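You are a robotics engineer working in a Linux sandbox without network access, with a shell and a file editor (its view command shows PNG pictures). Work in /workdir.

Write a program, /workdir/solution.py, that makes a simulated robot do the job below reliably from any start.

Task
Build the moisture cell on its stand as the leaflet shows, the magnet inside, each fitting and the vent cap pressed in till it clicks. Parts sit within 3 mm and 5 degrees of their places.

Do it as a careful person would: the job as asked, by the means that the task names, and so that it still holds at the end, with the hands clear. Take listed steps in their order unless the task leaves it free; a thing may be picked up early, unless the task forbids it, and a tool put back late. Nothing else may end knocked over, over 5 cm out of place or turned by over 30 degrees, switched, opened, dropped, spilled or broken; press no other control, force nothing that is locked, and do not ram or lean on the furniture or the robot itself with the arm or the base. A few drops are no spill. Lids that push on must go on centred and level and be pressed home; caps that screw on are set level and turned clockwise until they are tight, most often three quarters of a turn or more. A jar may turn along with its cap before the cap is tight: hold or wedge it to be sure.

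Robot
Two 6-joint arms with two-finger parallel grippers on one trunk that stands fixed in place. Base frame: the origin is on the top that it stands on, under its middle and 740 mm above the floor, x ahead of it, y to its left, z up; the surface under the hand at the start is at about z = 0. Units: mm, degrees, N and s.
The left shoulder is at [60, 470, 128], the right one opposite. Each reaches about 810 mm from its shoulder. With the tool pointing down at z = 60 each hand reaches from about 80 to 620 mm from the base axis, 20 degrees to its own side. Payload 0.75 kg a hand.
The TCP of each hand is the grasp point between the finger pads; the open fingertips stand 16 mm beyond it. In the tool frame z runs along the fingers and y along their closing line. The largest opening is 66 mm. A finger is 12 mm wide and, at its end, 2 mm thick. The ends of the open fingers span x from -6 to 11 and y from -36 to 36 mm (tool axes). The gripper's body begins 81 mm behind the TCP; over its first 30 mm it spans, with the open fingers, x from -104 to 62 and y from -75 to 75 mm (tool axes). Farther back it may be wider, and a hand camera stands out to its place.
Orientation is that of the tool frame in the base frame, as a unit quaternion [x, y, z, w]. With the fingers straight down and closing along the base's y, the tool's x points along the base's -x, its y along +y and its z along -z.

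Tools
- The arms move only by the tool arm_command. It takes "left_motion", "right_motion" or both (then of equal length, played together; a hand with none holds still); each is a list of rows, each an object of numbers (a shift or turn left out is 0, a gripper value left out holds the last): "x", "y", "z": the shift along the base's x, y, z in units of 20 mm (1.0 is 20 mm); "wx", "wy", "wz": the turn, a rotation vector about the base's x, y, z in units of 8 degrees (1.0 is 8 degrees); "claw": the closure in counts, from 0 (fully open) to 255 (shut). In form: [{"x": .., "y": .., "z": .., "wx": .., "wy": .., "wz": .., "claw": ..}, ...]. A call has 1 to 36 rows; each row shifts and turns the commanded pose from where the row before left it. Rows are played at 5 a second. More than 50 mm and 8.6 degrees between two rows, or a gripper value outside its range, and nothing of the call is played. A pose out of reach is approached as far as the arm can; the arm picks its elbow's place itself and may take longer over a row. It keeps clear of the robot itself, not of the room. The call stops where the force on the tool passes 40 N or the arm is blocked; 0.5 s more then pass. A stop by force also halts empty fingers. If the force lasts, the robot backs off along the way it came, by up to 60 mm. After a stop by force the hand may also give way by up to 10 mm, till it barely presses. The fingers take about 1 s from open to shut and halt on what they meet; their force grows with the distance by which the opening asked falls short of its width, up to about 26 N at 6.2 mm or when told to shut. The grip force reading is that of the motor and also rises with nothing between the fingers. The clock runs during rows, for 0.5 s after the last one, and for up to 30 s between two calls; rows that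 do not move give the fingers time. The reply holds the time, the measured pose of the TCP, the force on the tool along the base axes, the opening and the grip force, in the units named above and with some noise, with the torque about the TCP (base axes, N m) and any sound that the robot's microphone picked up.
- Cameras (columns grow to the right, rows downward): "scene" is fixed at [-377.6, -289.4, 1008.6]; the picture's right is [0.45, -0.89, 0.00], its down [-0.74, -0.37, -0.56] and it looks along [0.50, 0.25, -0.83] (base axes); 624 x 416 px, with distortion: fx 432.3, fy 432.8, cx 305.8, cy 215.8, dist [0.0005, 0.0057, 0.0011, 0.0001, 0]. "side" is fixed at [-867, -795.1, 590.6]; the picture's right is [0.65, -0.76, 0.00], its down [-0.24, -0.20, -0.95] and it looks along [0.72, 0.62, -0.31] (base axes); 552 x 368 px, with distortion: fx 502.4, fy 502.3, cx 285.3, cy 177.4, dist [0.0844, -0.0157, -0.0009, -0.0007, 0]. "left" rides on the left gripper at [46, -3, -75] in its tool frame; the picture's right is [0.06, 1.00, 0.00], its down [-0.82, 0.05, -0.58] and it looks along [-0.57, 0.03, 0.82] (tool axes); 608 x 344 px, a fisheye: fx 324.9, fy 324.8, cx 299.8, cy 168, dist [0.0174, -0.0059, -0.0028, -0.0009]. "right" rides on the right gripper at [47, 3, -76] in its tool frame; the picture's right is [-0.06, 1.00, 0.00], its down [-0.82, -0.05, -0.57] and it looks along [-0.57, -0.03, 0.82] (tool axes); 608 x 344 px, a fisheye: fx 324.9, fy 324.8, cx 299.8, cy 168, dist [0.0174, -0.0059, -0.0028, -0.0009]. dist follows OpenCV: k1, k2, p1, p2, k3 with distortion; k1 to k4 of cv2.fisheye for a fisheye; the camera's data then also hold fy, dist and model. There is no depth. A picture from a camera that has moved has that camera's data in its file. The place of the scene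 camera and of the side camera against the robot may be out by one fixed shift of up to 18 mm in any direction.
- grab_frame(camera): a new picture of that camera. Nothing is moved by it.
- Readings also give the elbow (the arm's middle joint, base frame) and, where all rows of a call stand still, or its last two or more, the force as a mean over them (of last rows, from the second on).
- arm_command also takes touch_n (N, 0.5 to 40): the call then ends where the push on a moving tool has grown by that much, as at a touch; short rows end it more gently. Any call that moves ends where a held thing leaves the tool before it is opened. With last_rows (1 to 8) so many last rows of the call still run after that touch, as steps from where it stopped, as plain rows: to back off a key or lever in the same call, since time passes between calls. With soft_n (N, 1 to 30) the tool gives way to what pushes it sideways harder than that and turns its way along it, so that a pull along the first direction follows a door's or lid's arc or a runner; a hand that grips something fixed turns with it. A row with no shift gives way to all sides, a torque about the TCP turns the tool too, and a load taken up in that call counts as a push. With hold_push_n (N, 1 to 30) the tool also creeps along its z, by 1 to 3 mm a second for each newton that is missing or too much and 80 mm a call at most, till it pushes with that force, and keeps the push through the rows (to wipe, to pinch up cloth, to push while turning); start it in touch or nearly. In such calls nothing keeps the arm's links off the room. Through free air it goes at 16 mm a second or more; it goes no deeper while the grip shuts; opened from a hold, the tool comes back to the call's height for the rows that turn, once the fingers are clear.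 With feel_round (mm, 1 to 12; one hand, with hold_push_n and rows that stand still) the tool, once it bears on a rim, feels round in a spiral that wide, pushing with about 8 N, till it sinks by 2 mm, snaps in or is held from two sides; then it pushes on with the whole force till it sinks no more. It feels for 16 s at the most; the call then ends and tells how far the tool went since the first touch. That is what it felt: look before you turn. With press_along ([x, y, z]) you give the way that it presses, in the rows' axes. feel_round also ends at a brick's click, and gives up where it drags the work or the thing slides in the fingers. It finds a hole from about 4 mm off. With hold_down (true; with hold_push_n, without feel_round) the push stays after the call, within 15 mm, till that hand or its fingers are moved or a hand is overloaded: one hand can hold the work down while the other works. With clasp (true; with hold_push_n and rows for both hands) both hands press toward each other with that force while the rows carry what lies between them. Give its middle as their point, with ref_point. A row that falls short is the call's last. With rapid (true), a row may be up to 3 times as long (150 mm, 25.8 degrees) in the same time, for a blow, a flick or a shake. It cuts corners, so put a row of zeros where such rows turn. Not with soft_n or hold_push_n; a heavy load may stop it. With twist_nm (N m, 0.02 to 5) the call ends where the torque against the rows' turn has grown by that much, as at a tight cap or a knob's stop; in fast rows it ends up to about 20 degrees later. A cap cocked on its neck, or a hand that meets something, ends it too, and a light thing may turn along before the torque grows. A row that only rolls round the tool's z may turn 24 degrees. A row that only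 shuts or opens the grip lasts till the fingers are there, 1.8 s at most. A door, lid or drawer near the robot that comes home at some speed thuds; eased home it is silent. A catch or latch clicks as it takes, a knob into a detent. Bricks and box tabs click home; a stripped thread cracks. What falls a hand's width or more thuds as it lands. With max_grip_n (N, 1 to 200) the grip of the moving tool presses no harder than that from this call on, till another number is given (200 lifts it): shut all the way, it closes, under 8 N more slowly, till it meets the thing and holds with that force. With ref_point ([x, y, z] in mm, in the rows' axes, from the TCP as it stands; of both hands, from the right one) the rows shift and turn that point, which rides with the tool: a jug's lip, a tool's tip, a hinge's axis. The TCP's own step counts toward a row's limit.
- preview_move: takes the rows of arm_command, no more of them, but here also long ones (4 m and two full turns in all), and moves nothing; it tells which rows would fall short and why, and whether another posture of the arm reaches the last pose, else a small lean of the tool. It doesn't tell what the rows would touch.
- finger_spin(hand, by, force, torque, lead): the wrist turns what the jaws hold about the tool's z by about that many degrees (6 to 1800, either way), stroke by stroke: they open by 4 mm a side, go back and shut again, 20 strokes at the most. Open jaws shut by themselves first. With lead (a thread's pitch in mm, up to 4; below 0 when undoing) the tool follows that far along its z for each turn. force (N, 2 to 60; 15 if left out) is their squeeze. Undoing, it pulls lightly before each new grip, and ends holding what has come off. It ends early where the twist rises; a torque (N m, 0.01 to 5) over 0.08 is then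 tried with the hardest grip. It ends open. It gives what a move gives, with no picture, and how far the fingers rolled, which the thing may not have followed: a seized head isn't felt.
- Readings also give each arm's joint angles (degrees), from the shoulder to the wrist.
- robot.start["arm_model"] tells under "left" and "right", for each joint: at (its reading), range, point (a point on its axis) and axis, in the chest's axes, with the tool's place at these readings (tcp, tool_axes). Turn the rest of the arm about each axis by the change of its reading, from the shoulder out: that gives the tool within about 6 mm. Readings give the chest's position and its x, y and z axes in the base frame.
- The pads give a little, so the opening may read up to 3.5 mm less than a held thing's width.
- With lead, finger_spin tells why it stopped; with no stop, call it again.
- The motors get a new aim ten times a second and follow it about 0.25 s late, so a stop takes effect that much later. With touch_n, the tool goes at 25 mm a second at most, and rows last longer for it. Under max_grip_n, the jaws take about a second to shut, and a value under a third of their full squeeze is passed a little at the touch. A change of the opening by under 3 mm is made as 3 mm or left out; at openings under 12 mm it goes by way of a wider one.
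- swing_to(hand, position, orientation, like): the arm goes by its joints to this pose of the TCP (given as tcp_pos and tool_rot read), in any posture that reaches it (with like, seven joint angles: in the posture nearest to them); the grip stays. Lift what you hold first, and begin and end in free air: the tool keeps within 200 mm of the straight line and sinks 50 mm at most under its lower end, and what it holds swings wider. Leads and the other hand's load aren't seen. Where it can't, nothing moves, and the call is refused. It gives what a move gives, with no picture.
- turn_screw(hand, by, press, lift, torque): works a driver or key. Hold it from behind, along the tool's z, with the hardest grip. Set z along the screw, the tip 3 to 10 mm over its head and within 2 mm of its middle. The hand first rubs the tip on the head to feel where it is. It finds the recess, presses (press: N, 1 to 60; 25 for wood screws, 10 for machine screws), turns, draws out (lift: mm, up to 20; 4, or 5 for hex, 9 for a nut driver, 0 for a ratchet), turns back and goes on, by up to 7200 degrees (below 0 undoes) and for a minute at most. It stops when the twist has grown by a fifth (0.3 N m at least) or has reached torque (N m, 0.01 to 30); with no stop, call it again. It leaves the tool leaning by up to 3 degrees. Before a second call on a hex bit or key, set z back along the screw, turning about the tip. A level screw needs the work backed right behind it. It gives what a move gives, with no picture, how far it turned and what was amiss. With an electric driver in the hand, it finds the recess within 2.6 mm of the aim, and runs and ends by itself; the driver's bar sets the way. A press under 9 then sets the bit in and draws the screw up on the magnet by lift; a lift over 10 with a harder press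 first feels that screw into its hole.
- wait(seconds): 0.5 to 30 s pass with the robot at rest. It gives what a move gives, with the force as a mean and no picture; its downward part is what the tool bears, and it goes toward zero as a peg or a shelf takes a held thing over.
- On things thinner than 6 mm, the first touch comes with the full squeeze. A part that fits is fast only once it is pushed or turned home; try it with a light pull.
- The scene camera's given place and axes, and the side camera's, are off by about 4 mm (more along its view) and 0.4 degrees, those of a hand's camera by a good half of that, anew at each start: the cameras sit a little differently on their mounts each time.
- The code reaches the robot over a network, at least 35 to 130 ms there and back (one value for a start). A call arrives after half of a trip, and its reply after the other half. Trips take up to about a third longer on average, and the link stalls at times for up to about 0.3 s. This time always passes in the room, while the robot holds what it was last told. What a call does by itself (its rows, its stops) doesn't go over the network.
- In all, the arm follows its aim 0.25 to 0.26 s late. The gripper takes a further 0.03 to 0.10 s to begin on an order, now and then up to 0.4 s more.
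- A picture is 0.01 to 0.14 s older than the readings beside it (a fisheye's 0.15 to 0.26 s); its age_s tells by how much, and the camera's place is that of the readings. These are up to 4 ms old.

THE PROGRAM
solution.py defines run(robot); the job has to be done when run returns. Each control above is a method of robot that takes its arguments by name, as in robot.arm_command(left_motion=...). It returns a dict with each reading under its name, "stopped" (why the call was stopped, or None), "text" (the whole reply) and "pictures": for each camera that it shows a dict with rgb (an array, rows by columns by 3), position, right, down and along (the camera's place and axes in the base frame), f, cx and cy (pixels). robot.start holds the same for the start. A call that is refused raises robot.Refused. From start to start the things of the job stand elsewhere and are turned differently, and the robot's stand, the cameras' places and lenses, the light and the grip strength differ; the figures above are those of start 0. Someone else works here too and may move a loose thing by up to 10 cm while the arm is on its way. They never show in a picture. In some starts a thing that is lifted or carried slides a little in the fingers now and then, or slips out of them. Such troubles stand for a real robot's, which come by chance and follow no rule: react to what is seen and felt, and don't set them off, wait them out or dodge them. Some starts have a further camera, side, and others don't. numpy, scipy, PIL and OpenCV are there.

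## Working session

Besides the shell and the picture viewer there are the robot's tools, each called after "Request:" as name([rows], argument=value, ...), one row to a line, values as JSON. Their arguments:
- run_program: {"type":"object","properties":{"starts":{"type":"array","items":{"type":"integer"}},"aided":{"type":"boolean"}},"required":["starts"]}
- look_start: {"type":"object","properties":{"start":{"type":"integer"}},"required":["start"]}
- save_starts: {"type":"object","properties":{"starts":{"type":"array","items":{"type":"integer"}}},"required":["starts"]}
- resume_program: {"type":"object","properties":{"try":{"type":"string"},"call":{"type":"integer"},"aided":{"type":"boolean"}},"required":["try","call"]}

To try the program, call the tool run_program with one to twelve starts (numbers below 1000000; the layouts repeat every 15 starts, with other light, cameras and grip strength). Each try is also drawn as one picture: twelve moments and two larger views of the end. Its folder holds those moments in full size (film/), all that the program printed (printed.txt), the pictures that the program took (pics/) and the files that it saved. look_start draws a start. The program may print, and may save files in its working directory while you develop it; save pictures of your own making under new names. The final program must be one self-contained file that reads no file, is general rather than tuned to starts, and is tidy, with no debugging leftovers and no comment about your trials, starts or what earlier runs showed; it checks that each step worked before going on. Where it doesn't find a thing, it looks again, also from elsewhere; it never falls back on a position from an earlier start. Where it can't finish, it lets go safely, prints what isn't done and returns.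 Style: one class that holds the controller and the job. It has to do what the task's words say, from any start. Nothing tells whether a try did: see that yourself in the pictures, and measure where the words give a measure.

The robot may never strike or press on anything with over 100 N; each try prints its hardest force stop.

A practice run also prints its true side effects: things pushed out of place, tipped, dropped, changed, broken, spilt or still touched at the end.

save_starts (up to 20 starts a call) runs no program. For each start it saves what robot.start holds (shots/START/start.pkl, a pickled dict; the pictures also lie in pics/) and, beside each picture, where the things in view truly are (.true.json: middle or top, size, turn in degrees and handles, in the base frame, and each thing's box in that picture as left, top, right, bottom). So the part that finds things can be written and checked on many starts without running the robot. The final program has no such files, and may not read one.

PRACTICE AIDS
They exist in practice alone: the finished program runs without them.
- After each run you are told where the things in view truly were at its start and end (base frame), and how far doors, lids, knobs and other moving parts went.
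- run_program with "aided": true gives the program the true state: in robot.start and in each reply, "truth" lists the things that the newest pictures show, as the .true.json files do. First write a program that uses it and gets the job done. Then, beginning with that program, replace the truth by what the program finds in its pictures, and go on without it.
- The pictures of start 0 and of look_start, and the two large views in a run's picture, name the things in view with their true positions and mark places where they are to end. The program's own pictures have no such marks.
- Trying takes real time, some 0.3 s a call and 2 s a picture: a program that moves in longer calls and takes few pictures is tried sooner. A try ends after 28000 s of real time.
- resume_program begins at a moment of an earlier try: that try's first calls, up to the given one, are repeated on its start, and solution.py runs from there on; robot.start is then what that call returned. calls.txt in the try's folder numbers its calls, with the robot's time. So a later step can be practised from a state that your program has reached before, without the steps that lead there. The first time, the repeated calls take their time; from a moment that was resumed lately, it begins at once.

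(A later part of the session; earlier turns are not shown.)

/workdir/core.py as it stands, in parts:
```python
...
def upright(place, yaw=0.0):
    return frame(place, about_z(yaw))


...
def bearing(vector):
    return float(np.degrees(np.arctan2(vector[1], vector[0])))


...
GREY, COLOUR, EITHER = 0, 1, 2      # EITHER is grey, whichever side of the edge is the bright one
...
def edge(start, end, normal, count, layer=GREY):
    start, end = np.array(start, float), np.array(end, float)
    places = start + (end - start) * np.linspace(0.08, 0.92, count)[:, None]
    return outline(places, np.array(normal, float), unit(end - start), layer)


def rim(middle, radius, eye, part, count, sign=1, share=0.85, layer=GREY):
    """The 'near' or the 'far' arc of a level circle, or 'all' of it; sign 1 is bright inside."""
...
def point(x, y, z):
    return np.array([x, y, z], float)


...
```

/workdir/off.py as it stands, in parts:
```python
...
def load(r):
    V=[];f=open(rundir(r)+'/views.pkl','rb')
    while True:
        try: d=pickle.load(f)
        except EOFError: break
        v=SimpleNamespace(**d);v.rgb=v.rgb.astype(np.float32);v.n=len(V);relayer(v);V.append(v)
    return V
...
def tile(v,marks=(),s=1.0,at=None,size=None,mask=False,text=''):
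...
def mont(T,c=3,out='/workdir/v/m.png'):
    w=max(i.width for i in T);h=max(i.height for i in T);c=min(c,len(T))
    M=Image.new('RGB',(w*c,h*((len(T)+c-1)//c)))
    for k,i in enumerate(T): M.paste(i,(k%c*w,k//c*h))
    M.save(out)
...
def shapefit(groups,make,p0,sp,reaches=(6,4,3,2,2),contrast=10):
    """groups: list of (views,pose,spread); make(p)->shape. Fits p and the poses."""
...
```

```bash
cd /workdir && python3 - <<'E'
from off import *
V=load('023_start6');vs=[V[32],V[33],V[34]]
def make(p):
    a,b,z,sx,sz,ri,ro=p
    def shape(eye):
        return np.vstack([edge((-a,s*b,z),(a,s*b,z),(0,s,0),30,EITHER) for s in(-1,1)]+[edge((s*a,-b,z),(s*a,b,z),(s,0,0),14,EITHER) for s in(-1,1)]+[rim(point(sx,0,sz),ri,eye,'all',20,-1),rim(point(sx,0,sz),ro,eye,'all',20,1,layer=EITHER)])
    return shape
P=upright((77,-282,0),61)
p,Ps=shapefit([(vs,P,(3,3,0,0,0,3))],make,(60,25,12,38,22,8,13),(2,2,1,6,1,2,2),reaches=(8,6,4,3,2),contrast=3);print(p,Ps[0][:3,3],bearing(Ps[0][:3,0]))
mont([tile(v,[(make(p),Ps[0])],s=2,at=P[:3,3],size=240) for v in vs],3)
E
```

```text
match ['32:117/128', '33:88/109', '34:61/70']
[ 59.1  24.9  12.2  33.8  24.1   8.7   8.6] [  78.6 -281.7    0.0] 61.14466811300444
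```

View /workdir/v/m.png

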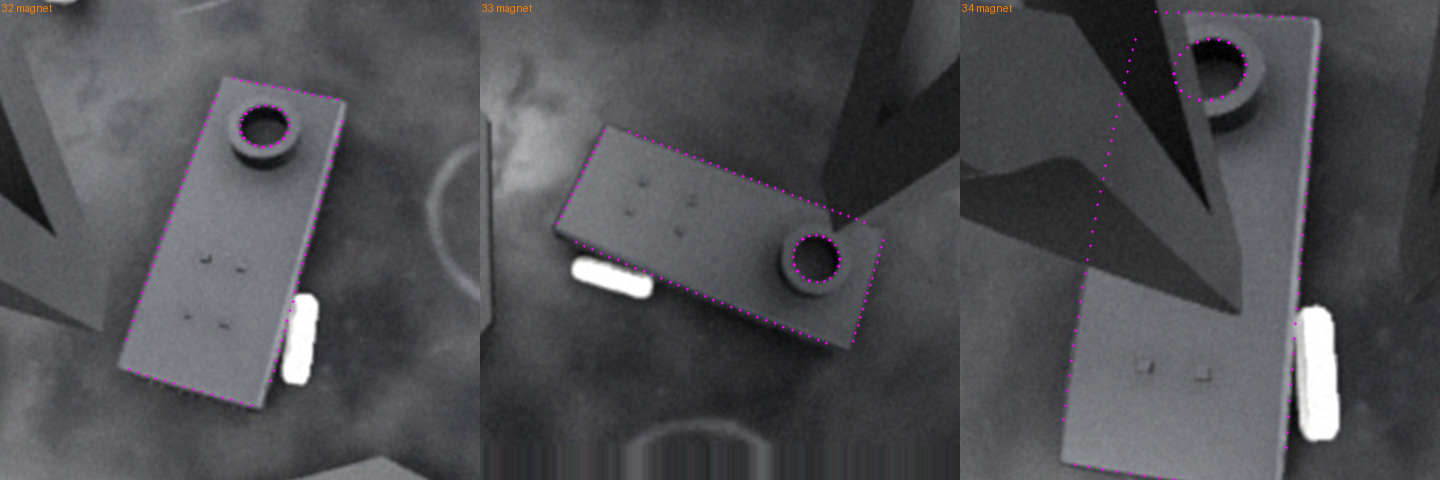

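```bash
cd /workdir && ls && wc -l src/*.py
```

```text
__pycache__
build.py
cam.py
core.py
dev.py
dumptruth.py
ed.py
exp
fake.py
lg.sh
m_cal.py
m_cal2.py
m_cal3.py
m_cal4.py
m_cand.py
m_det.py
m_f2.py
m_fing.py
m_lid.py
m_mot.py
m_mot2.py
m_mot3.py
m_plan.py
m_play.py
m_st.py
m_st2.py
m_steps.py
m_ves.py
m_ves2.py
meas.py
mont.py
mont2.py
off.py
pics
runs
shots
solution.py
src
start0
v
  202 src/a_geom.py
  247 src/b_vision.py
  389 src/c_things.py
  156 src/d_control.py
  179 src/e_route.py
  128 src/f_find.py
  105 src/g_handle.py
  130 src/h_place.py
 1536 total
```

```bash
cd /workdir && cat src/a_geom.py src/b_vision.py
```

```text
"""Builds the moisture cell: vessel, magnet, lid, five fittings and vent cap.

Poses are 4 x 4 matrices in the base frame; units are mm, degrees and N.
"""
from types import SimpleNamespace

import cv2
import numpy as np
from scipy.ndimage import map_coordinates
from scipy.spatial.transform import Rotation

UP = np.array([0.0, 0.0, 1.0])


# ---------------------------------------------------------------- poses

def turn(vector):
    """Rotation matrix of a rotation vector in degrees."""
    return cv2.Rodrigues(np.radians(np.asarray(vector, float)))[0]


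def turn_of(rotation):
    """Rotation vector, in degrees, of a rotation matrix."""
    return Rotation.from_matrix(rotation).as_rotvec(degrees=True)


def about_z(angle):
    c, s = np.cos(np.radians(angle)), np.sin(np.radians(angle))
    return np.array([[c, -s, 0], [s, c, 0], [0, 0, 1]])


def about_y(angle):
    c, s = np.cos(np.radians(angle)), np.sin(np.radians(angle))
    return np.array([[c, 0, s], [0, 1, 0], [-s, 0, c]])


def frame(place=(0, 0, 0), rotation=np.eye(3)):
    pose = np.eye(4)
    pose[:3, :3], pose[:3, 3] = rotation, place
    return pose


def upright(place, yaw=0.0):
    return frame(place, about_z(yaw))


def tool_at(place, heading, lean):
    """Tool pose whose fingers point down, leaning forward along a heading."""
    return frame(place, about_z(heading) @ about_y(180 - lean))


def inverse(pose):
    return frame(-pose[:3, :3].T @ pose[:3, 3], pose[:3, :3].T)


def apply(pose, points):
    return np.asarray(points, float) @ pose[:3, :3].T + pose[:3, 3]


def shifted(pose, shift):
    return frame(pose[:3, 3] + shift, pose[:3, :3])


def nudged(pose, twist):
    """The pose after a shift and a turn, both given in its own axes."""
    return pose @ frame(twist[:3], turn(twist[3:6]))


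def twist_between(start, end):
    step = inverse(start) @ end
    return np.r_[step[:3, 3], turn_of(step[:3, :3])]


def unit(vectors):
    vectors = np.asarray(vectors, float)
    return vectors / (np.linalg.norm(vectors, axis=-1, keepdims=True) + 1e-12)


def length(vector):
    return float(np.linalg.norm(vector))


def bearing(vector):
    return float(np.degrees(np.arctan2(vector[1], vector[0])))


def wrapped(angle):
    return (angle + 180) % 360 - 180


def tilt_of(pose):
    return float(np.degrees(np.arccos(np.clip(pose[2, 2], -1, 1))))


def eased(count):
    """Fractions of a way that starts and ends gently."""
    return (1 - np.cos(np.pi * np.arange(1, count + 1) / count)) / 2


def improved(misses, x, spread, widths):
    """Steps x toward small misses, heeding less those over a width; x itself is expected within its spread."""
    for width in widths:
        miss = misses(x)
        slopes = np.array([(misses(x + 0.01 * e) - miss) / 0.01 for e in np.eye(len(x))])
        weighted = slopes / (1 + (miss / width) ** 2)
        x = x - np.linalg.solve(weighted @ slopes.T + np.diag(spread ** -2), weighted @ miss + x / spread ** 2)
    return x


# ---------------------------------------------------------------- arms

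JOINTS = [0, 1, 3, 4, 5, 6]
STIFFNESS = np.array([0.75, 4.6, 4.0, 1.4, 2.5, 0.18])     # N m a degree
CAMERA_IN_TOOL = {
    'left': frame((47.05, -2.8, -75.7), turn((-28.1, -26.45, 83.62))),
    'right': frame((47.05, 2.8, -75.7), turn((-26.85, -28.5, 90.2))),
}


def make_arm(side, start):
    """The measures and the state of one arm."""
    model = start['arm_model'][side]
    shoulder, elbow, wrist = (np.array(model['point'][j], float) for j in (1, 3, 5))
    upper, handed = elbow - shoulder, np.sign(model['axis'][0][2])
    outward = upper @ about_z(handed * model['at'][0])[:, 0]
    limits = np.array(model['range'], float)[JOINTS]
    return SimpleNamespace(
        side=side, shoulder=shoulder + UP * start['chest position'][2],
        upper=length(upper), fore=length(wrist - elbow), hand=length(model['tcp'] - wrist),
        bend=np.degrees(np.arctan2(outward, upper[2])) - model['at'][1],
        low=limits[:, 0], high=limits[:, 1], signs=np.array([handed, 1, 1, handed, 1, handed]),
        offsets=np.zeros(6), shift=np.zeros(3), mount=np.zeros(6), sightings=[], fingertips=None,
        read=None, joints=None, opening=None, aim=None, lag=np.zeros(6), way=np.zeros(6),
        load=None, grasp=None)


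def links(arm, q):
    """Elbow, wrist and tool pose at the joint angles q."""
    waist = about_z(q[0])
    elbow = arm.shoulder + arm.upper * (waist @ about_y(q[1] + arm.bend))[:, 2]
    fore = waist @ about_y(q[1] + q[2])
    wrist = elbow + arm.fore * fore[:, 2]
    tool = fore @ about_z(q[3]) @ about_y(q[4]) @ about_z(q[5])
    return elbow, wrist, frame(wrist + arm.hand * tool[:, 2], tool)


def forward(arm, q):
    return links(arm, q)[2]


def backward(arm, pose, bent=1):
    """Joint angles for a tool pose, elbow up; None where it is out of reach."""
    wrist = pose[:3, 3] - arm.hand * pose[:3, 2] - arm.shoulder
    span = length(wrist)
    if not 60 < span < arm.upper + arm.fore - 0.5:
        return None
    slope = np.degrees(np.arccos(wrist[2] / span))
    at_shoulder, at_wrist = (
        np.degrees(np.arccos((span ** 2 + a ** 2 - b ** 2) / (2 * span * a)))
        for a, b in ((arm.upper, arm.fore), (arm.fore, arm.upper)))
    waist, lift = bearing(wrist), slope - at_shoulder - arm.bend
    rest = (about_z(waist) @ about_y(slope + at_wrist)).T @ pose[:3, :3]
    roll = bearing(bent * rest[:2, 2])
    pitch = bent * np.degrees(np.arccos(np.clip(rest[2, 2], -1, 1)))
    spin = bearing((about_z(roll) @ about_y(pitch)).T @ rest[:, 0])
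    return np.array([waist, lift, slope + at_wrist - lift, roll, pitch, spin])


def true_pose(arm, q):
    """Where the tool really is when the joints read q."""
    return shifted(forward(arm, q + arm.offsets), arm.shift)


def joints_for(arm, pose, spare=3.0):
    """Joint readings that put the tool truly at the pose; None outside their ranges."""
    q = backward(arm, shifted(pose, -arm.shift))
    if q is None:
        return None
    q = q - arm.offsets
    inside = np.all(q > arm.low + spare) and np.all(q < arm.high - spare)
    return q if inside and q[4] > 5 + spare and q[2] > 20 + spare else None


def lead(arm, q):
    """How far each joint's command has to lie beyond q, for its sag and its friction."""
    elbow, wrist, _ = links(arm, q)
    load = (0.006 * elbow + 0.013 * wrist - 0.019 * arm.shoulder) @ about_z(q[0])[:, 0]
    sag = np.array([0, -0.16 * (load - 2.5), 0, 0, 0, 0])
    return arm.lag + sag + arm.way * np.array([0.3, 0.2 + 0.08 * abs(load), 0.4, 0.12, 0.1, 0.1])


def levers(arm, q, spot):
    """How far a spot that rides with the tool goes for one degree of each joint."""
    here = apply(true_pose(arm, q), spot)
    return np.array([(apply(true_pose(arm, q + 0.1 * e), spot) - here) / 0.1 for e in np.eye(6)]).T


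def corrected(arm, q, pose):
    """A pose reported by the robot, with the arm's known errors taken out."""
    return true_pose(arm, q) @ inverse(forward(arm, q)) @ pose


# ---------------------------------------------------------------- cameras

GREY, COLOUR, EITHER = 0, 1, 2      # EITHER is grey, whichever side of the edge is the bright one


def make_view(picture):
    """A picture with its camera's data and the layers in which edges are sought."""
    u, _, vt = np.linalg.svd(np.array([picture[k] for k in ('right', 'down', 'along')], float).T)
    rgb = np.asarray(picture['rgb'], np.float32)
    layers = [cv2.GaussianBlur(a, (0, 0), 0.6) for a in (rgb.mean(2), np.ptp(rgb, axis=2))]
    return SimpleNamespace(
        pose=frame(picture['position'], u @ vt), rgb=rgb, layers=np.array(layers + layers[:1]),
        focal=np.array([picture['f'], picture.get('fy', picture['f'])], float),
        middle=np.array([picture['cx'], picture['cy']], float),
        dist=np.array(picture.get('dist', np.zeros(5)), float),
        fisheye=picture.get('model') == 'fisheye', free=np.ones(rgb.shape[:2], np.uint8))


def project(view, points):
    """Pixels of points given in the base frame."""
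    q = (np.asarray(points, float) - view.pose[:3, 3]) @ view.pose[:3, :3]
    k = view.dist
    if view.fisheye:
        r = np.hypot(q[..., 0], q[..., 1]) + 1e-9
        t = np.minimum(np.arctan2(r, q[..., 2]), 1.45)
        t2 = t * t
        flat = q[..., :2] * (t * (1 + t2 * (k[0] + t2 * (k[1] + t2 * (k[2] + t2 * k[3])))) / r)[..., None]
    else:
        flat = np.clip(q[..., :2] / np.maximum(q[..., 2:], 1.0), -1.2, 1.2)
        r2 = (flat ** 2).sum(-1, keepdims=True)
        flat = flat * (1 + r2 * (k[0] + r2 * k[1]))
    return flat * view.focal + view.middle


def ray(view, pixel):
    """Unit direction, in the base frame, in which a pixel looks."""
    flat = (np.asarray(pixel, float) - view.middle) / view.focal
    bent = np.linalg.norm(flat, axis=-1, keepdims=True) + 1e-9
    t, k = bent, view.dist
    for _ in range(6):
        t2 = t * t
        t = bent / (1 + t2 * (k[0] + t2 * (k[1] + view.fisheye * t2 * (k[2] + t2 * k[3]))))
    t = t if view.fisheye else np.arctan(t)
    return np.concatenate([flat / bent * np.sin(t), np.cos(t)], -1) @ view.pose[:3, :3].T


def at_height(view, pixel, z):
    """The point at height z that a pixel shows."""
    way = ray(view, pixel)
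    return view.pose[:3, 3] + way * (z - view.pose[2, 3]) / np.minimum(way[..., 2:], -1e-3)


def crossing(eyes, places):
    """The point nearest to the lines of sight from some eyes through some places."""
    across = [np.eye(3) - np.outer(way, way) for way in unit(np.subtract(places, eyes))]
    return np.linalg.solve(sum(across), sum(a @ eye for a, eye in zip(across, eyes)))


def pick(image, pixels):
    """Values of an image at the nearest pixels."""
    at = np.rint(pixels).astype(int)
    return image[np.clip(at[..., 1], 0, image.shape[0] - 1), np.clip(at[..., 0], 0, image.shape[1] - 1)]


def shown(view, pixels):
    """Which pixels lie in the picture and are not behind the fingers."""
    size = np.array(view.free.shape[::-1])
    return np.all((pixels > 2) & (pixels < size - 3), -1) & (pick(view.free, pixels) > 0)


def hide(view, points, margin=4):
    """Marks as hidden what lies behind the convex body with these corners."""
    hull = cv2.convexHull(np.rint(project(view, points)).astype(np.int32))
    cv2.fillConvexPoly(view.free, hull, 0)
    if margin:
        cv2.polylines(view.free, [hull], True, 0, 2 * margin)


# ---------------------------------------------------------------- outlines
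# An outline is an array with one row a point: its place, the way from the bright
# side to the dark side, the way along the edge, and the layer that shows the edge.

def outline(places, normals, tangents, layer=GREY):
    places, normals, tangents = np.broadcast_arrays(places, normals, tangents)
    return np.c_[places, normals, tangents, np.full(len(places), layer)]


def edge(start, end, normal, count, layer=GREY):
    start, end = np.array(start, float), np.array(end, float)
    places = start + (end - start) * np.linspace(0.08, 0.92, count)[:, None]
    return outline(places, np.array(normal, float), unit(end - start), layer)


def rim(middle, radius, eye, part, count, sign=1, share=0.85, layer=GREY):
    """The 'near' or the 'far' arc of a level circle, or 'all' of it; sign 1 is bright inside."""
    away = eye[:2] - middle[:2]
    half = np.arccos(min(1.0, radius / (length(away) + 1e-9)))
    offset, span = {'near': (0, half * share), 'far': (np.pi, (np.pi - half) * share),
                    'all': (0, np.pi * (1 - 1 / count))}[part]
    angles = np.arctan2(away[1], away[0]) + offset + np.linspace(-span, span, count)
    radial = np.c_[np.cos(angles), np.sin(angles), np.zeros(count)]
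    return outline(np.array(middle) + radius * radial, sign * radial, np.cross(UP, radial), layer)


def flanks(foot, radius, height, eye, count, sign=1, layer=GREY):
    """The two straight edges of an upright cylinder."""
    away = eye[:2] - foot[:2]
    half = np.degrees(np.arccos(min(1.0, radius / (length(away) + 1e-9))))
    radials = [about_z(bearing(away) + s * half)[:, 0] for s in (-1, 1)]
    return np.vstack([edge(foot + radius * r, foot + radius * r + UP * height, sign * r, count, layer)
                      for r in radials])


def box_outline(low, high, rounding, eye, count):
    """The outer edges of a bright box with rounded edges."""
    bounds = np.array([low, high], float) + [[rounding], [-rounding]]
    parts = []
    for along in range(3):
        i, j = (k for k in range(3) if k != along)
        for si, sj in ((0, 0), (0, 1), (1, 0), (1, 1)):
            faces = [(eye[k] - bounds[s, k]) * (2 * s - 1) > 0 for k, s in ((i, si), (j, sj))]
            if faces[0] != faces[1]:
                ends = bounds.copy()
                ends[:, i], ends[:, j] = bounds[si, i], bounds[sj, j]
                normal = unit(np.cross(ends[1] - ends[0], ends[0] - eye))
                normal *= np.sign(normal @ (ends[0] - bounds.mean(0)))
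                parts.append(edge(*(ends + rounding * normal), normal, count))
    return np.vstack(parts)


def drawn(view, shape, pose):
    """A shape's outline in a view: its rows, their pixels and their normals in the picture."""
    rows = shape(apply(inverse(pose), view.pose[:3, 3]))
    pixels, across, along = project(view, apply(pose, [
        rows[:, :3], rows[:, :3] + 0.1 * rows[:, 3:6], rows[:, :3] + 0.1 * rows[:, 6:9]]))
    normals = unit((along - pixels)[:, ::-1] * [-1, 1])
    normals *= np.where(((across - pixels) * normals).sum(1) < 0, -1, 1)[:, None]
    return rows, pixels, normals


def trace(view, shape, pose, reach, contrast):
    """Finds the edges within reach pixels of a shape's outline."""
    rows, pixels, normals = drawn(view, shape, pose)
    steps = np.arange(-reach - 0.5, reach + 0.51, 0.25)
    probes = pixels[:, None] + steps[:, None] * normals[:, None]
    layer = np.broadcast_to(rows[:, 9:], probes.shape[:2])
    values = map_coordinates(view.layers, [layer, probes[..., 1], probes[..., 0]], order=1, mode='nearest')
    fall = values[:, :-4] - values[:, 4:]
    fall = np.where(rows[:, 9:] == EITHER, abs(fall), fall)
    best, peak = fall.argmax(1), fall.max(1)
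    weights = np.clip(fall - 0.6 * peak[:, None], 0, None) * (abs(np.arange(fall.shape[1]) - best[:, None]) <= 6)
    offsets = (weights * steps[2:-2]).sum(1) / (weights.sum(1) + 1e-9)
    offsets -= 0.2 * (rows[:, 9] == GREY)       # bright areas bleed a little into dark ones
    visible = shown(view, pixels)
    good = visible & (peak > contrast) & (best > 0) & (best < fall.shape[1] - 1)
    return SimpleNamespace(view=view, points=rows[good, :3], normals=normals[good], visible=visible.sum(),
                           pixels=(pixels + offsets[:, None] * normals)[good], total=len(rows))


def fit(views, shape, guess, spread, reaches=(6, 4, 2, 2), contrast=10, prior=None):
    """Fits a shape's pose to the edges in some views.

    spread holds the expected error of the prior pose, as shifts and turns in its own axes.
    The result tells the pose, how much of the outline is in sight and how much of that matches.
    """
    prior = guess if prior is None else prior
    spread = np.maximum(np.array(spread, float), 1e-3)
    twist = twist_between(prior, guess)

    def misses(twist):
        pose = nudged(prior, twist)
        return np.concatenate([((project(t.view, apply(pose, t.points)) - t.pixels) * t.normals).sum(1)
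                               for t in traces])

    for reach in reaches:
        traces = [trace(v, shape, nudged(prior, twist), reach, contrast) for v in views]
        twist = improved(misses, twist, spread, (reach / 2, reach / 4, reach / 5))
    pose, visible = nudged(prior, twist), sum(t.visible for t in traces)
    slack = np.concatenate([0.6 + 0.4 * t.view.focal[0] / np.linalg.norm(apply(pose, t.points) - t.view.pose[:3, 3], axis=1)
                            for t in traces])
    return SimpleNamespace(pose=pose, sight=visible / sum(t.total for t in traces),
                           match=(abs(misses(twist)) < slack).sum() / max(visible, 8))


def slopes_of(layer, blur, floor):
    """Directions in which a layer darkens, of length near 1 wherever it clearly does."""
    down, right = np.gradient(cv2.GaussianBlur(layer, (0, 0), blur))
    return -np.dstack([right, down]) / (np.hypot(right, down) + floor)[..., None]


def align(view, shape, guesses, reach, step=2):
    """Slides the outline of each guess over the picture; gives the best guess, moved to its best place."""
    slopes = np.array([slopes_of(layer, step, 4) * view.free[..., None] for layer in view.layers])
    slopes[:, [0, -1]] = slopes[:, :, [0, -1]] = 0
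    steps = np.arange(-reach, reach + 1, step)
    moves = np.dstack(np.meshgrid(steps, steps)).reshape(-1, 2)
    best = (-np.inf,)
    for guess in guesses:
        rows, pixels, normals = drawn(view, shape, guess)
        at = np.rint(pixels).astype(int) + moves[:, None]
        found = slopes[rows[:, 9].astype(int), np.clip(at[..., 1], 0, slopes.shape[1] - 1),
                       np.clip(at[..., 0], 0, slopes.shape[2] - 1)]
        agreement = (found * normals).sum(2)
        scores = np.where(rows[:, 9] == EITHER, abs(agreement), agreement).mean(1)
        if scores.max() > best[0]:
            best = (scores.max(), guess, apply(guess, rows[:, :3].mean(0)), moves[scores.argmax()])
    _, guess, middle, move = best
    eye = view.pose[:3, 3]
    swing = turn(np.degrees(np.cross(unit(middle - eye), ray(view, project(view, middle) + move))))
    return frame(eye + swing @ (guess[:3, 3] - eye), swing @ guess[:3, :3])


BENCH = (-90.0, 520.0, -560.0, 600.0)


def spotted(views, rows, yaws, count, scale=2.0):
    """The upright poses on the bench at which a level outline best matches the edges in some views."""
    xs, ys = np.arange(*BENCH[:2], scale), np.arange(*BENCH[2:], scale)
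    plane = np.dstack([*np.meshgrid(xs, ys), np.full((len(ys), len(xs)), rows[0, 2])])
    slopes, sights = 0, 0
    for view in views:
        pixels = project(view, plane).astype(np.float32)
        visible = shown(view, pixels)[..., None]
        slopes = slopes + visible * slopes_of(cv2.remap(view.layers[GREY], pixels, None, cv2.INTER_LINEAR), 0.9, 8)
        sights = sights + visible
    slopes = (slopes / np.maximum(sights, min(len(views), 3))).astype(np.float32)
    half = int(np.hypot(rows[:, 0], rows[:, 1]).max() / scale) + 3
    scores = []
    for yaw in yaws:
        kernel = np.zeros((2 * half + 1, 2 * half + 1, 2), np.float32)
        at = np.rint(rows[:, :3] @ about_z(yaw).T / scale).astype(int) + half
        np.add.at(kernel, (at[:, 1], at[:, 0]), (rows[:, 3:6] @ about_z(yaw).T)[:, :2] / len(rows))
        kernel = cv2.GaussianBlur(kernel, (0, 0), 0.7)
        scores.append(sum(cv2.filter2D(slopes[..., k], -1, kernel[..., k], borderType=0) for k in (0, 1)))
    best, scores, poses = np.argmax(scores, 0), np.max(scores, 0), []
    for _ in range(count):
        row, column = np.unravel_index(scores.argmax(), scores.shape)
        if scores[row, column] > 0.15:
            poses.append(upright(plane[row, column] * [1, 1, 0], yaws[best[row, column]]))
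        cv2.circle(scores, (int(column), int(row)), half // 2, 0, -1)
    return poses


def circles(views, z, radii, count):
    """Places on the bench over which level circles show at height z; a negative radius is dark inside."""
    rows = np.vstack([rim(UP * z, abs(radius), UP, 'all', 120, np.sign(radius)) for radius in radii])
    return [pose[:3, 3] for pose in spotted(views, rows, [0], count)]
```

```bash
cd /workdir && cat src/c_things.py
```

```text
# ---------------------------------------------------------------- the things
# The stand's frame lies on the bench under the middle of its ring, x toward the rod.

DECK = 62.0
STAND_LOW, STAND_HIGH = (-65, -60, 3), (95, 60, DECK)
STAND_MIDDLE = (15, 0, 52, 0, 0, 0)
ROD_X, ROD_TOP = 68.0, 189.0


def point(x, y, z):
    return np.array([x, y, z], float)


def stand_shape(eye):
    return np.vstack([
        box_outline(STAND_LOW, STAND_HIGH, 5, eye, 14),
        rim(UP * 76, 38, eye, 'far', 24, -1), rim(UP * DECK, 38, eye, 'near', 24, -1),
        rim(UP * DECK, 31, eye, 'far', 16, 1, 0.65), rim(UP * 73, 31, eye, 'near', 16, 1, 0.65),
        rim(point(ROD_X, 0, 138.5), 10, eye, 'near', 8, -1, 0.7),
        flanks(point(ROD_X, 0, 64), 5, 23, eye, 6, -1)])


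def finger_shape(opening):
    """The edges of both fingers as the hand's camera sees them, in the tool's frame."""
    parts = []
    for s in (-1, 1):
        near, far, back, inner = (point(x, s * (y + opening / 2), z) for x, y, z in (
            (8.4, 0, 15.6), (-1.9, -0.1, 15.3), (14.1, 16, -16.4), (-16.8, 4, -26.4)))
        parts += [edge(near, back, (-1, -s, -1), 14), edge(near, far, (0, s, -1), 6),
                  edge(far, inner, (1, s, 0), 14)]
    return lambda eye: np.vstack(parts)


def finger_body(opening, side):
    """Points on the edges of one finger, in the tool's frame."""
    levels = np.array([16, 11, 5, -2, -10, -20, -30, -42, -60, -80], float)
    x0, x1, thick = (np.interp(-levels, [-16, 14, 42, 80], v) for v in (
        (-3, -12, -22, -22), (9, 14, 20, 20), (2, 17, 30, 30)))
    return np.vstack([np.c_[x, side * (opening / 2 + y), levels]
                      for x in (x0, (x0 + x1) / 2, x1) for y in (0 * thick, thick)])


def grid_points(xs, ys, zs):
    return np.stack(np.meshgrid(xs, ys, zs), -1).reshape(-1, 3).astype(float)


HAND_BODY = np.vstack([
    grid_points(np.linspace(-40, 62, 7), np.linspace(-75, 75, 10), (-81,)),
    grid_points((-40, 10, 62), np.linspace(-75, 75, 10), (-96, -111)),
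    grid_points((-104, -88, -72, -56), (-35, -17, 0, 17, 35), (-81, -115, -150)),
    grid_points((-40, 0, 45), (-45, -15, 15, 45), (-135, -160, -185, -210, -235)),
    grid_points((40, 60), (-12, 12), (-68,))])


# The vessel's and the lid's frames lie under their middles, the lid's x toward its eye.
# A fitting's and the cap's frames lie at the shoulder between head and plug.

LID_TOP, LID_SEAT = 19.0, 141.0
RACK_TOP, RACK_PITCH = 92.0, 37.7
PLUG = 12.0


def fitting(port, slot, head, below, hue=None, radius=8.0):
    """A fitting: its port in the lid, its slot in the rack, its head's height and its length below that."""
    return SimpleNamespace(
        port=point(*(16.26 * np.array(port)), LID_TOP), slot=point(slot * RACK_PITCH, 0, RACK_TOP),
        head=head, below=below, hue=hue, radius=radius, rest=RACK_TOP,
        shape=tube_shape if hue is None else lambda eye: head_shape(eye, radius - 0.25, head),
        body=[(radius, 0, head), (6, -PLUG, 0), (2, -below, 0)])


def head_shape(eye, radius, height):
    parts = [flanks(UP, radius, height - 3, eye, 8, 1, COLOUR),
             rim(UP * 0, radius, eye, 'near' if eye[2] > 0 else 'far', 10, 1, 0.8, COLOUR),
             rim(UP * height, radius - 0.8, eye, 'far' if eye[2] > height else 'near', 10, 1, 0.7, COLOUR)]
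    if unit(eye - UP * height)[2] > 0.3:
        parts.append(rim(UP * height, 4, eye, 'all', 16, -1, layer=COLOUR))
    return np.vstack(parts)


def tube_shape(eye):
    """The drying tube's glass rim."""
    return np.vstack([rim(UP * 84, radius, eye, 'all', 24, layer=EITHER) for radius in (11, 9)])


def cell_shape(filled):
    """The lid on the vessel: the rings round its empty ports and the tops of the fittings in the others."""
    def shape(eye):
        parts = [rim(UP * LID_TOP, 45, eye, 'far', 16, layer=EITHER)]
        for name in FITTINGS:
            part = PARTS[name]
            layer = GREY if part.hue is None else COLOUR
            if name not in filled:
                parts += [rim(part.port + UP * 0.4, radius, eye, 'all', 16, sign, layer=layer)
                          for radius, sign in ((9.5, 1), (7.6, -1))]
            elif part.hue is not None:
                parts.append(rim(part.port + UP * part.head, 4, eye, 'all', 12, -1, layer=COLOUR))
        return np.vstack(parts)
    return shape


def vessel_shape(eye):
    return np.vstack([rim(UP * 85, 42, eye, 'all', 60), rim(UP * 85, 36.5, eye, 'all', 48, -1)])


def lid_shape(eye):
    boss = point(ROD_X, 0, 0)
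    disc = np.vstack([rim(UP * LID_TOP, 45, eye, 'far', 36, 1, 0.95), rim(UP * 7, 45, eye, 'near', 30, 1, 0.9)])
    ear = np.vstack([rim(boss + UP * 27, 12, eye, 'far', 14), rim(boss + UP * 7, 12, eye, 'near', 10)])
    parts = [disc[(disc[:, 0] < 0) | (abs(disc[:, 1]) > 15)], ear[ear[:, 0] > ROD_X - 6],
             rim(boss + UP * 27, 6, eye, 'near', 6, -1, 0.7)]
    for name in FITTINGS:
        port = PARTS[name].port
        parts.append(rim(port - UP * 0.7, 6.6, eye, 'near', 6, -1, 0.7))
        if name in ('septum stopper', 'dosing tip', 'platinum electrode'):
            parts.append(rim(port, 9.3, eye, 'all', 10, 1, layer=COLOUR))
    return np.vstack(parts)


def cap_shape(eye):
    return np.vstack([rim(UP * 15, 11.3, eye, 'far', 14), rim(UP * 0.5, 11.8, eye, 'near', 12),
                      flanks(UP, 11.9, 13, eye, 3)])


def magnet_shape(eye):
    along = unit(np.array([1, 0, 0]) - unit(eye) * unit(eye)[0])
    across = np.cross(unit(eye), along)
    parts = []
    for s in (-1, 1):
        angles = np.radians(np.linspace(-65, 65, 6))[:, None]
        radial = s * np.cos(angles) * along + np.sin(angles) * across
        end, side = point(11.2, 0, 0), 4.3 * s * across
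        parts += [edge(side - end, side + end, side / 4.3, 9),
                  outline(s * end + 4.3 * radial, radial, np.cross(unit(eye), radial))]
    return np.vstack(parts)


def rack_shape(names):
    """The rack with those of the coloured fittings that still stand in it."""
    def shape(eye):
        parts = [box_outline((-105, -35, RACK_TOP - 5), (105, 35, RACK_TOP), 0, eye, 12)]
        for part in (PARTS[name] for name in names if PARTS[name].hue is not None):
            parts.append(part.shape(eye - part.slot) + np.r_[part.slot, np.zeros(7)])
        return np.vstack(parts)
    return shape


PARTS = {
    'vessel': SimpleNamespace(shape=vessel_shape, rest=0.0, body=[(31, 0, 55), (41, 55, 86)]),
    'magnet': SimpleNamespace(shape=magnet_shape, rest=4.0, body=[(15, -4, 4)]),
    'lid': SimpleNamespace(shape=lid_shape, rest=0.0, body=[(34, 0, 7), (45, 7, LID_TOP)]),
    'septum stopper': fitting((0, 0), -1, 20, 12, hue=0),
    'dosing tip': fitting((-1, 1), 2, 34, 62, hue=135),
    'drain tip': fitting((-1, -1), 0, 34, 74, hue=48),
    'platinum electrode': fitting((1, 1), -2, 52, 66, hue=220),
    'drying tube': fitting((1, -1), 1, 84, 12, radius=11.0),
    'vent cap': SimpleNamespace(shape=cap_shape, rest=8.0, body=[(12, 0, 15), (9, -8, 0)]),
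}
FITTINGS = [name for name, part in PARTS.items() if hasattr(part, 'port')]


def shape_of(name, racked=FITTINGS):
    return rack_shape(racked) if name == 'rack' else PARTS[name].shape


def middle_of(name, pose):
    """The place on a thing at which to look."""
    return apply(pose, UP * {'rack': RACK_TOP, 'vessel': 85, 'lid': LID_TOP, 'vent cap': 7}.get(name, 0))


def alike(pose, other, name):
    """Whether two poses of a thing are much the same."""
    turned = name in ('lid', 'rack') and pose[:3, 0] @ other[:3, 0] < 0.98
    return length(pose[:3, 3] - other[:3, 3]) < 6 and not turned


def hull_of(name):
    """Points on a part's surface, in its own frame."""
    if name == 'magnet':
        return grid_points((-14, -7, 0, 7, 14), (-3, 3), (-3, 3))
    rings = [(0, *cylinder) for cylinder in PARTS[name].body] + [(ROD_X, 12, 7, 27)] * (name == 'lid')
    return np.vstack([rim(point(x, 0, z), radius, UP, 'all', 4 + int(radius / 2))[:, :3]
                      for x, radius, bottom, top in rings
                      for z in np.linspace(bottom, top, 2 + int((top - bottom) / 20))])


def colour_spots(view, hue):
    """Pixels at the middles of the larger patches of a colour."""
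    hsv = cv2.cvtColor(view.rgb, cv2.COLOR_RGB2HSV)
    mask = (abs(wrapped(hsv[..., 0] - hue)) < 22) & (hsv[..., 1] > 0.4) & (view.layers[COLOUR] > 35)
    _, _, stats, middles = cv2.connectedComponentsWithStats(mask.astype(np.uint8) * view.free)
    return [middles[k] for k in 1 + np.argsort(-stats[1:, cv2.CC_STAT_AREA])[:4]
            if stats[k, cv2.CC_STAT_AREA] > 30]


def bright_spots(view, z, least, most):
    """Poses at height z of bright patches of a given area in mm2, x along their length."""
    grey, found = view.layers[GREY], []
    for level in (0.5, 0.75):
        dark, bright = np.percentile(grey[view.free > 0], (15, 99.95))
        mask = (grey > dark + level * (bright - dark)).astype(np.uint8) * view.free
        count, labels, stats, middles = cv2.connectedComponentsWithStats(mask)
        for k in range(1, count):
            place = at_height(view, middles[k], z)
            area = stats[k, cv2.CC_STAT_AREA] * (length(place - view.pose[:3, 3]) / view.focal[0]) ** 2
            on_bench = BENCH[0] < place[0] < BENCH[1] and BENCH[2] < place[1] < BENCH[3]
            if least < area < most and on_bench and all(length(place - p[:3, 3]) > 4 for p in found):
                points = at_height(view, np.argwhere(labels == k)[:, ::-1], z)[:, :2]
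                found.append(upright(place, bearing(np.linalg.eigh(np.cov(points.T))[1][:, 1])))
    return found


def rack_guesses(view):
    """Poses of the rack that two coloured heads in a view suggest."""
    heads = [(part.slot[0], at_height(view, pixel, RACK_TOP + part.head / 2))
             for part in (PARTS[name] for name in FITTINGS) if part.hue is not None
             for pixel in colour_spots(view, part.hue)]
    return [upright((a - unit((b - a) * [1, 1, 0]) * along_a) * [1, 1, 0], bearing(b - a))
            for along_a, a in heads for along_b, b in heads
            if along_b > along_a and abs(length((b - a)[:2]) - (along_b - along_a)) < 8]


def on_level(view, pose, z, middle=LID_TOP):
    """An upright pose at height z whose point at the height middle lies on the same line of sight."""
    place = at_height(view, project(view, apply(pose, UP * middle)), z + middle)
    return upright(place - UP * middle, bearing(pose[:3, 0]))


def guesses_for(view, name):
    """Poses at which a view may show a thing that stands on the bench."""
    if name == 'vessel':
        return [upright(place) for place in circles([view], 85, (42, -36.5), 2)]
    if name == 'lid':
        return [on_level(view, align(view, lid_shape, [upright(place, yaw) for yaw in range(0, 360, 8)], 4), 0)
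                for place in circles([view], 14, (45,), 2)]
    if name == 'magnet':
        return [on_level(view, pose, z, 0) for pose in bright_spots(view, 4, 90, 450) for z in (4, 16)]
    if name == 'vent cap':
        return [shifted(pose, UP * -8) for pose in bright_spots(view, 16, 220, 950)]
    top = box_outline((-105, -35, RACK_TOP - 0.01), (105, 35, RACK_TOP), 0, UP * 1e4, 60)
    return rack_guesses(view) or [pose @ upright((0, 0, 0), yaw) for yaw in (0, 180)
                                  for pose in spotted([view], top, range(0, 180, 4), 2, 3.0)]


def find_leaflet(views):
    """The leaflet's pose, from its foot and the sides of its base; None if the views do not show it."""
    rows = np.vstack([edge((0, -250, 2), (0, 250, 2), (-1, 0, 0), 160)]
                     + [edge((0, y, 2), (120, y, 2), (0, np.sign(y), 0), 40) for y in (-210, 210)])
    found = spotted(views, rows, np.arange(-40, 40, 1.5), 1, 3.0)
    return found[0] if found else None


def support(views, shape, pose):
    """How strongly some views show a shape at a pose: matching edge points count for it, missing ones against."""
    total = 0.0
    for view in views:
        seen = trace(view, shape, pose, 2.5, 14)
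        if seen.visible > 0.3 * seen.total:
            total += (len(seen.points) - 0.4 * seen.visible) / seen.total
    return total


# ---------------------------------------------------------------- room
# An obstacle is a function that gives the distances of points from its surface.

def block(pose, low, high):
    middle, half = np.add(low, high) / 2, np.subtract(high, low) / 2
    into = inverse(pose)

    def distance(points):
        out = abs(apply(into, points) - middle) - half
        return np.linalg.norm(np.maximum(out, 0), axis=-1) + np.minimum(out.max(-1), 0)
    return distance


def post(pose, radius, bottom, top):
    into = inverse(pose)

    def distance(points):
        p = apply(into, points)
        side, ends = np.hypot(p[:, 0], p[:, 1]) - radius, np.maximum(bottom - p[:, 2], p[:, 2] - top)
        return np.hypot(np.maximum(side, 0), np.maximum(ends, 0)) + np.minimum(np.maximum(side, ends), 0)
    return distance


def bar(start, end, radius):
    start, way = np.array(start, float), np.subtract(end, start)

    def distance(points):
        share = np.clip((points - start) @ way / (way @ way), 0, 1)
        return np.linalg.norm(points - start - share[:, None] * way, axis=1) - radius
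    return distance


def arm_obstacles(arm):
    elbow, wrist, _ = links(arm, arm.joints + arm.offsets)
    tool = true_pose(arm, arm.joints)
    return [bar(arm.shoulder, elbow, 60), bar(elbow, wrist, 50), bar(wrist, apply(tool, UP * -100), 55),
            block(tool, (-104, -75, -150), (62, 75, -75)), block(tool, (-20, -55, -80), (20, 55, 16))]


def fixed_obstacles(arms):
    """The robot's mast and the feet of its arms."""
    found = [post(frame(), 55, 0, 110), bar((0, 0, 60), (-110, 0, 600), 28),
             block(frame(), (-200, -80, 560), (30, 80, 800))]
    for arm in arms:
        foot = upright(arm.shoulder * [1, 1, 0])
        found += [post(foot, 115, 0, 25), post(foot, 80, 0, 90), post(foot, 65, 0, 200)]
    return found


def stand_obstacles(pose):
    rod = nudged(pose, (ROD_X, 0, 0, 0, 0, 0))
    return [block(pose, STAND_LOW, STAND_HIGH), post(pose, 38, DECK, 76),
            post(rod, 5, DECK, ROD_TOP), post(rod, 10, 138, 148)]


def thing_obstacles(name, pose):
    if name == 'stand':
        return stand_obstacles(pose)
    if name == 'rack':
        return [block(pose, (-105, -35, 0), (105, 35, RACK_TOP))]
    if name == 'leaflet':
        return [block(nudged(pose, (0, 0, 0, 0, 30, 0)), (-3, -215, 0), (30, 215, 310)),
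                block(pose, (140, -215, 0), (200, 215, 265)), block(pose, (0, -215, 0), (200, 215, 8))]
    if name == 'magnet':
        return [bar(apply(pose, (-11, 0, 0)), apply(pose, (11, 0, 0)), 4)]
    found = [post(pose, *cylinder) for cylinder in PARTS[name].body]
    return found + [post(nudged(pose, (ROD_X, 0, 0, 0, 0, 0)), 12, 7, 27)] * (name == 'lid')


# ---------------------------------------------------------------- grips

PAD_X = 3.0


def pinch(place, heading, lean, depth):
    """The tool pose whose pads meet at a place, depth mm beyond the TCP."""
    return nudged(tool_at(place, heading, lean), (-PAD_X, 0, -depth, 0, 0, 0))


def tip_drop(lean, depth):
    """How far the fingers' lowest corner lies under the place where their pads meet."""
    return 6 * abs(np.sin(np.radians(lean))) + (16 - depth) * np.cos(np.radians(lean))


def grips_of(name):
    """Ways to hold a part: the tool's pose in its frame, the width held, the opening to come with, a cost."""
    def grip(tool, width, opening, cost):
        return SimpleNamespace(tool=tool, width=width, opening=opening, cost=cost)

    if name == 'vessel':
        return [grip(pinch((0, side * 39, 84), 0, lean, 10), 5.7, 30, abs(lean) / 8)
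                for lean in (0, 12, 24, 36) for side in (-1, 1)]
    if name == 'lid':
        return [grip(pinch((ROD_X, 0, 20.5 + tip_drop(lean, 13)), heading, lean, 13), 24, 40, abs(lean) / 5)
                for lean in (0, 10, 18, 26, 34, -12, -26) for heading in (-90, 90)]
    if name == 'magnet':
        return [grip(pinch((0, 0, tip_drop(lean, 14) - 3), heading, lean, 14), width, width + 16, cost + abs(lean) / 5)
                for lean in (0, 12, 24, 34, -12) for heading, width, cost in ((0, 8, 0), (90, 30, 12))]
    if name == 'vent cap':
        return [grip(pinch((0, 0, 9), 0, lean, 11), 24, 40, abs(lean - 15) / 8) for lean in (0, 15, 28, 38, 48)]
    part = PARTS[name]
    return [grip(pinch((0, 0, max(part.head - 11, 14)), 0, lean, 9), 2 * part.radius, 2 * part.radius + 13,
                 abs(lean - 15) / 8) for lean in (0, 15, 28, 38, 48)]


def yaws_of(name):
    """The turns about its upright axis that leave a part as it is."""
    return {'lid': (0,), 'magnet': (0, 180)}.get(name, range(0, 360, 10))


def backed(pose, distance):
    """A tool pose drawn back along the fingers."""
    return nudged(pose, (0, 0, -distance, 0, 0, 0))


def entries_of(name):
    """The narrow places on a part's way down into its seat.

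    Each has the point that has to find its way in, and the part's heights over its seat where that starts and ends.
    """
    if name in FITTINGS:
        below = PARTS[name].below
        return [(-UP * below, below, below - 9)] * (below > PLUG) + [(-UP * PLUG, PLUG, 3)]
    return {'vessel': [(UP * 0, 14, 0)], 'magnet': [(UP * 0, 10, 0)], 'vent cap': [(UP * -8, 8, 2.5)],
            'lid': [(point(ROD_X, 0, 7), 41, 30), (UP * 0, 7, 0)]}[name]
```

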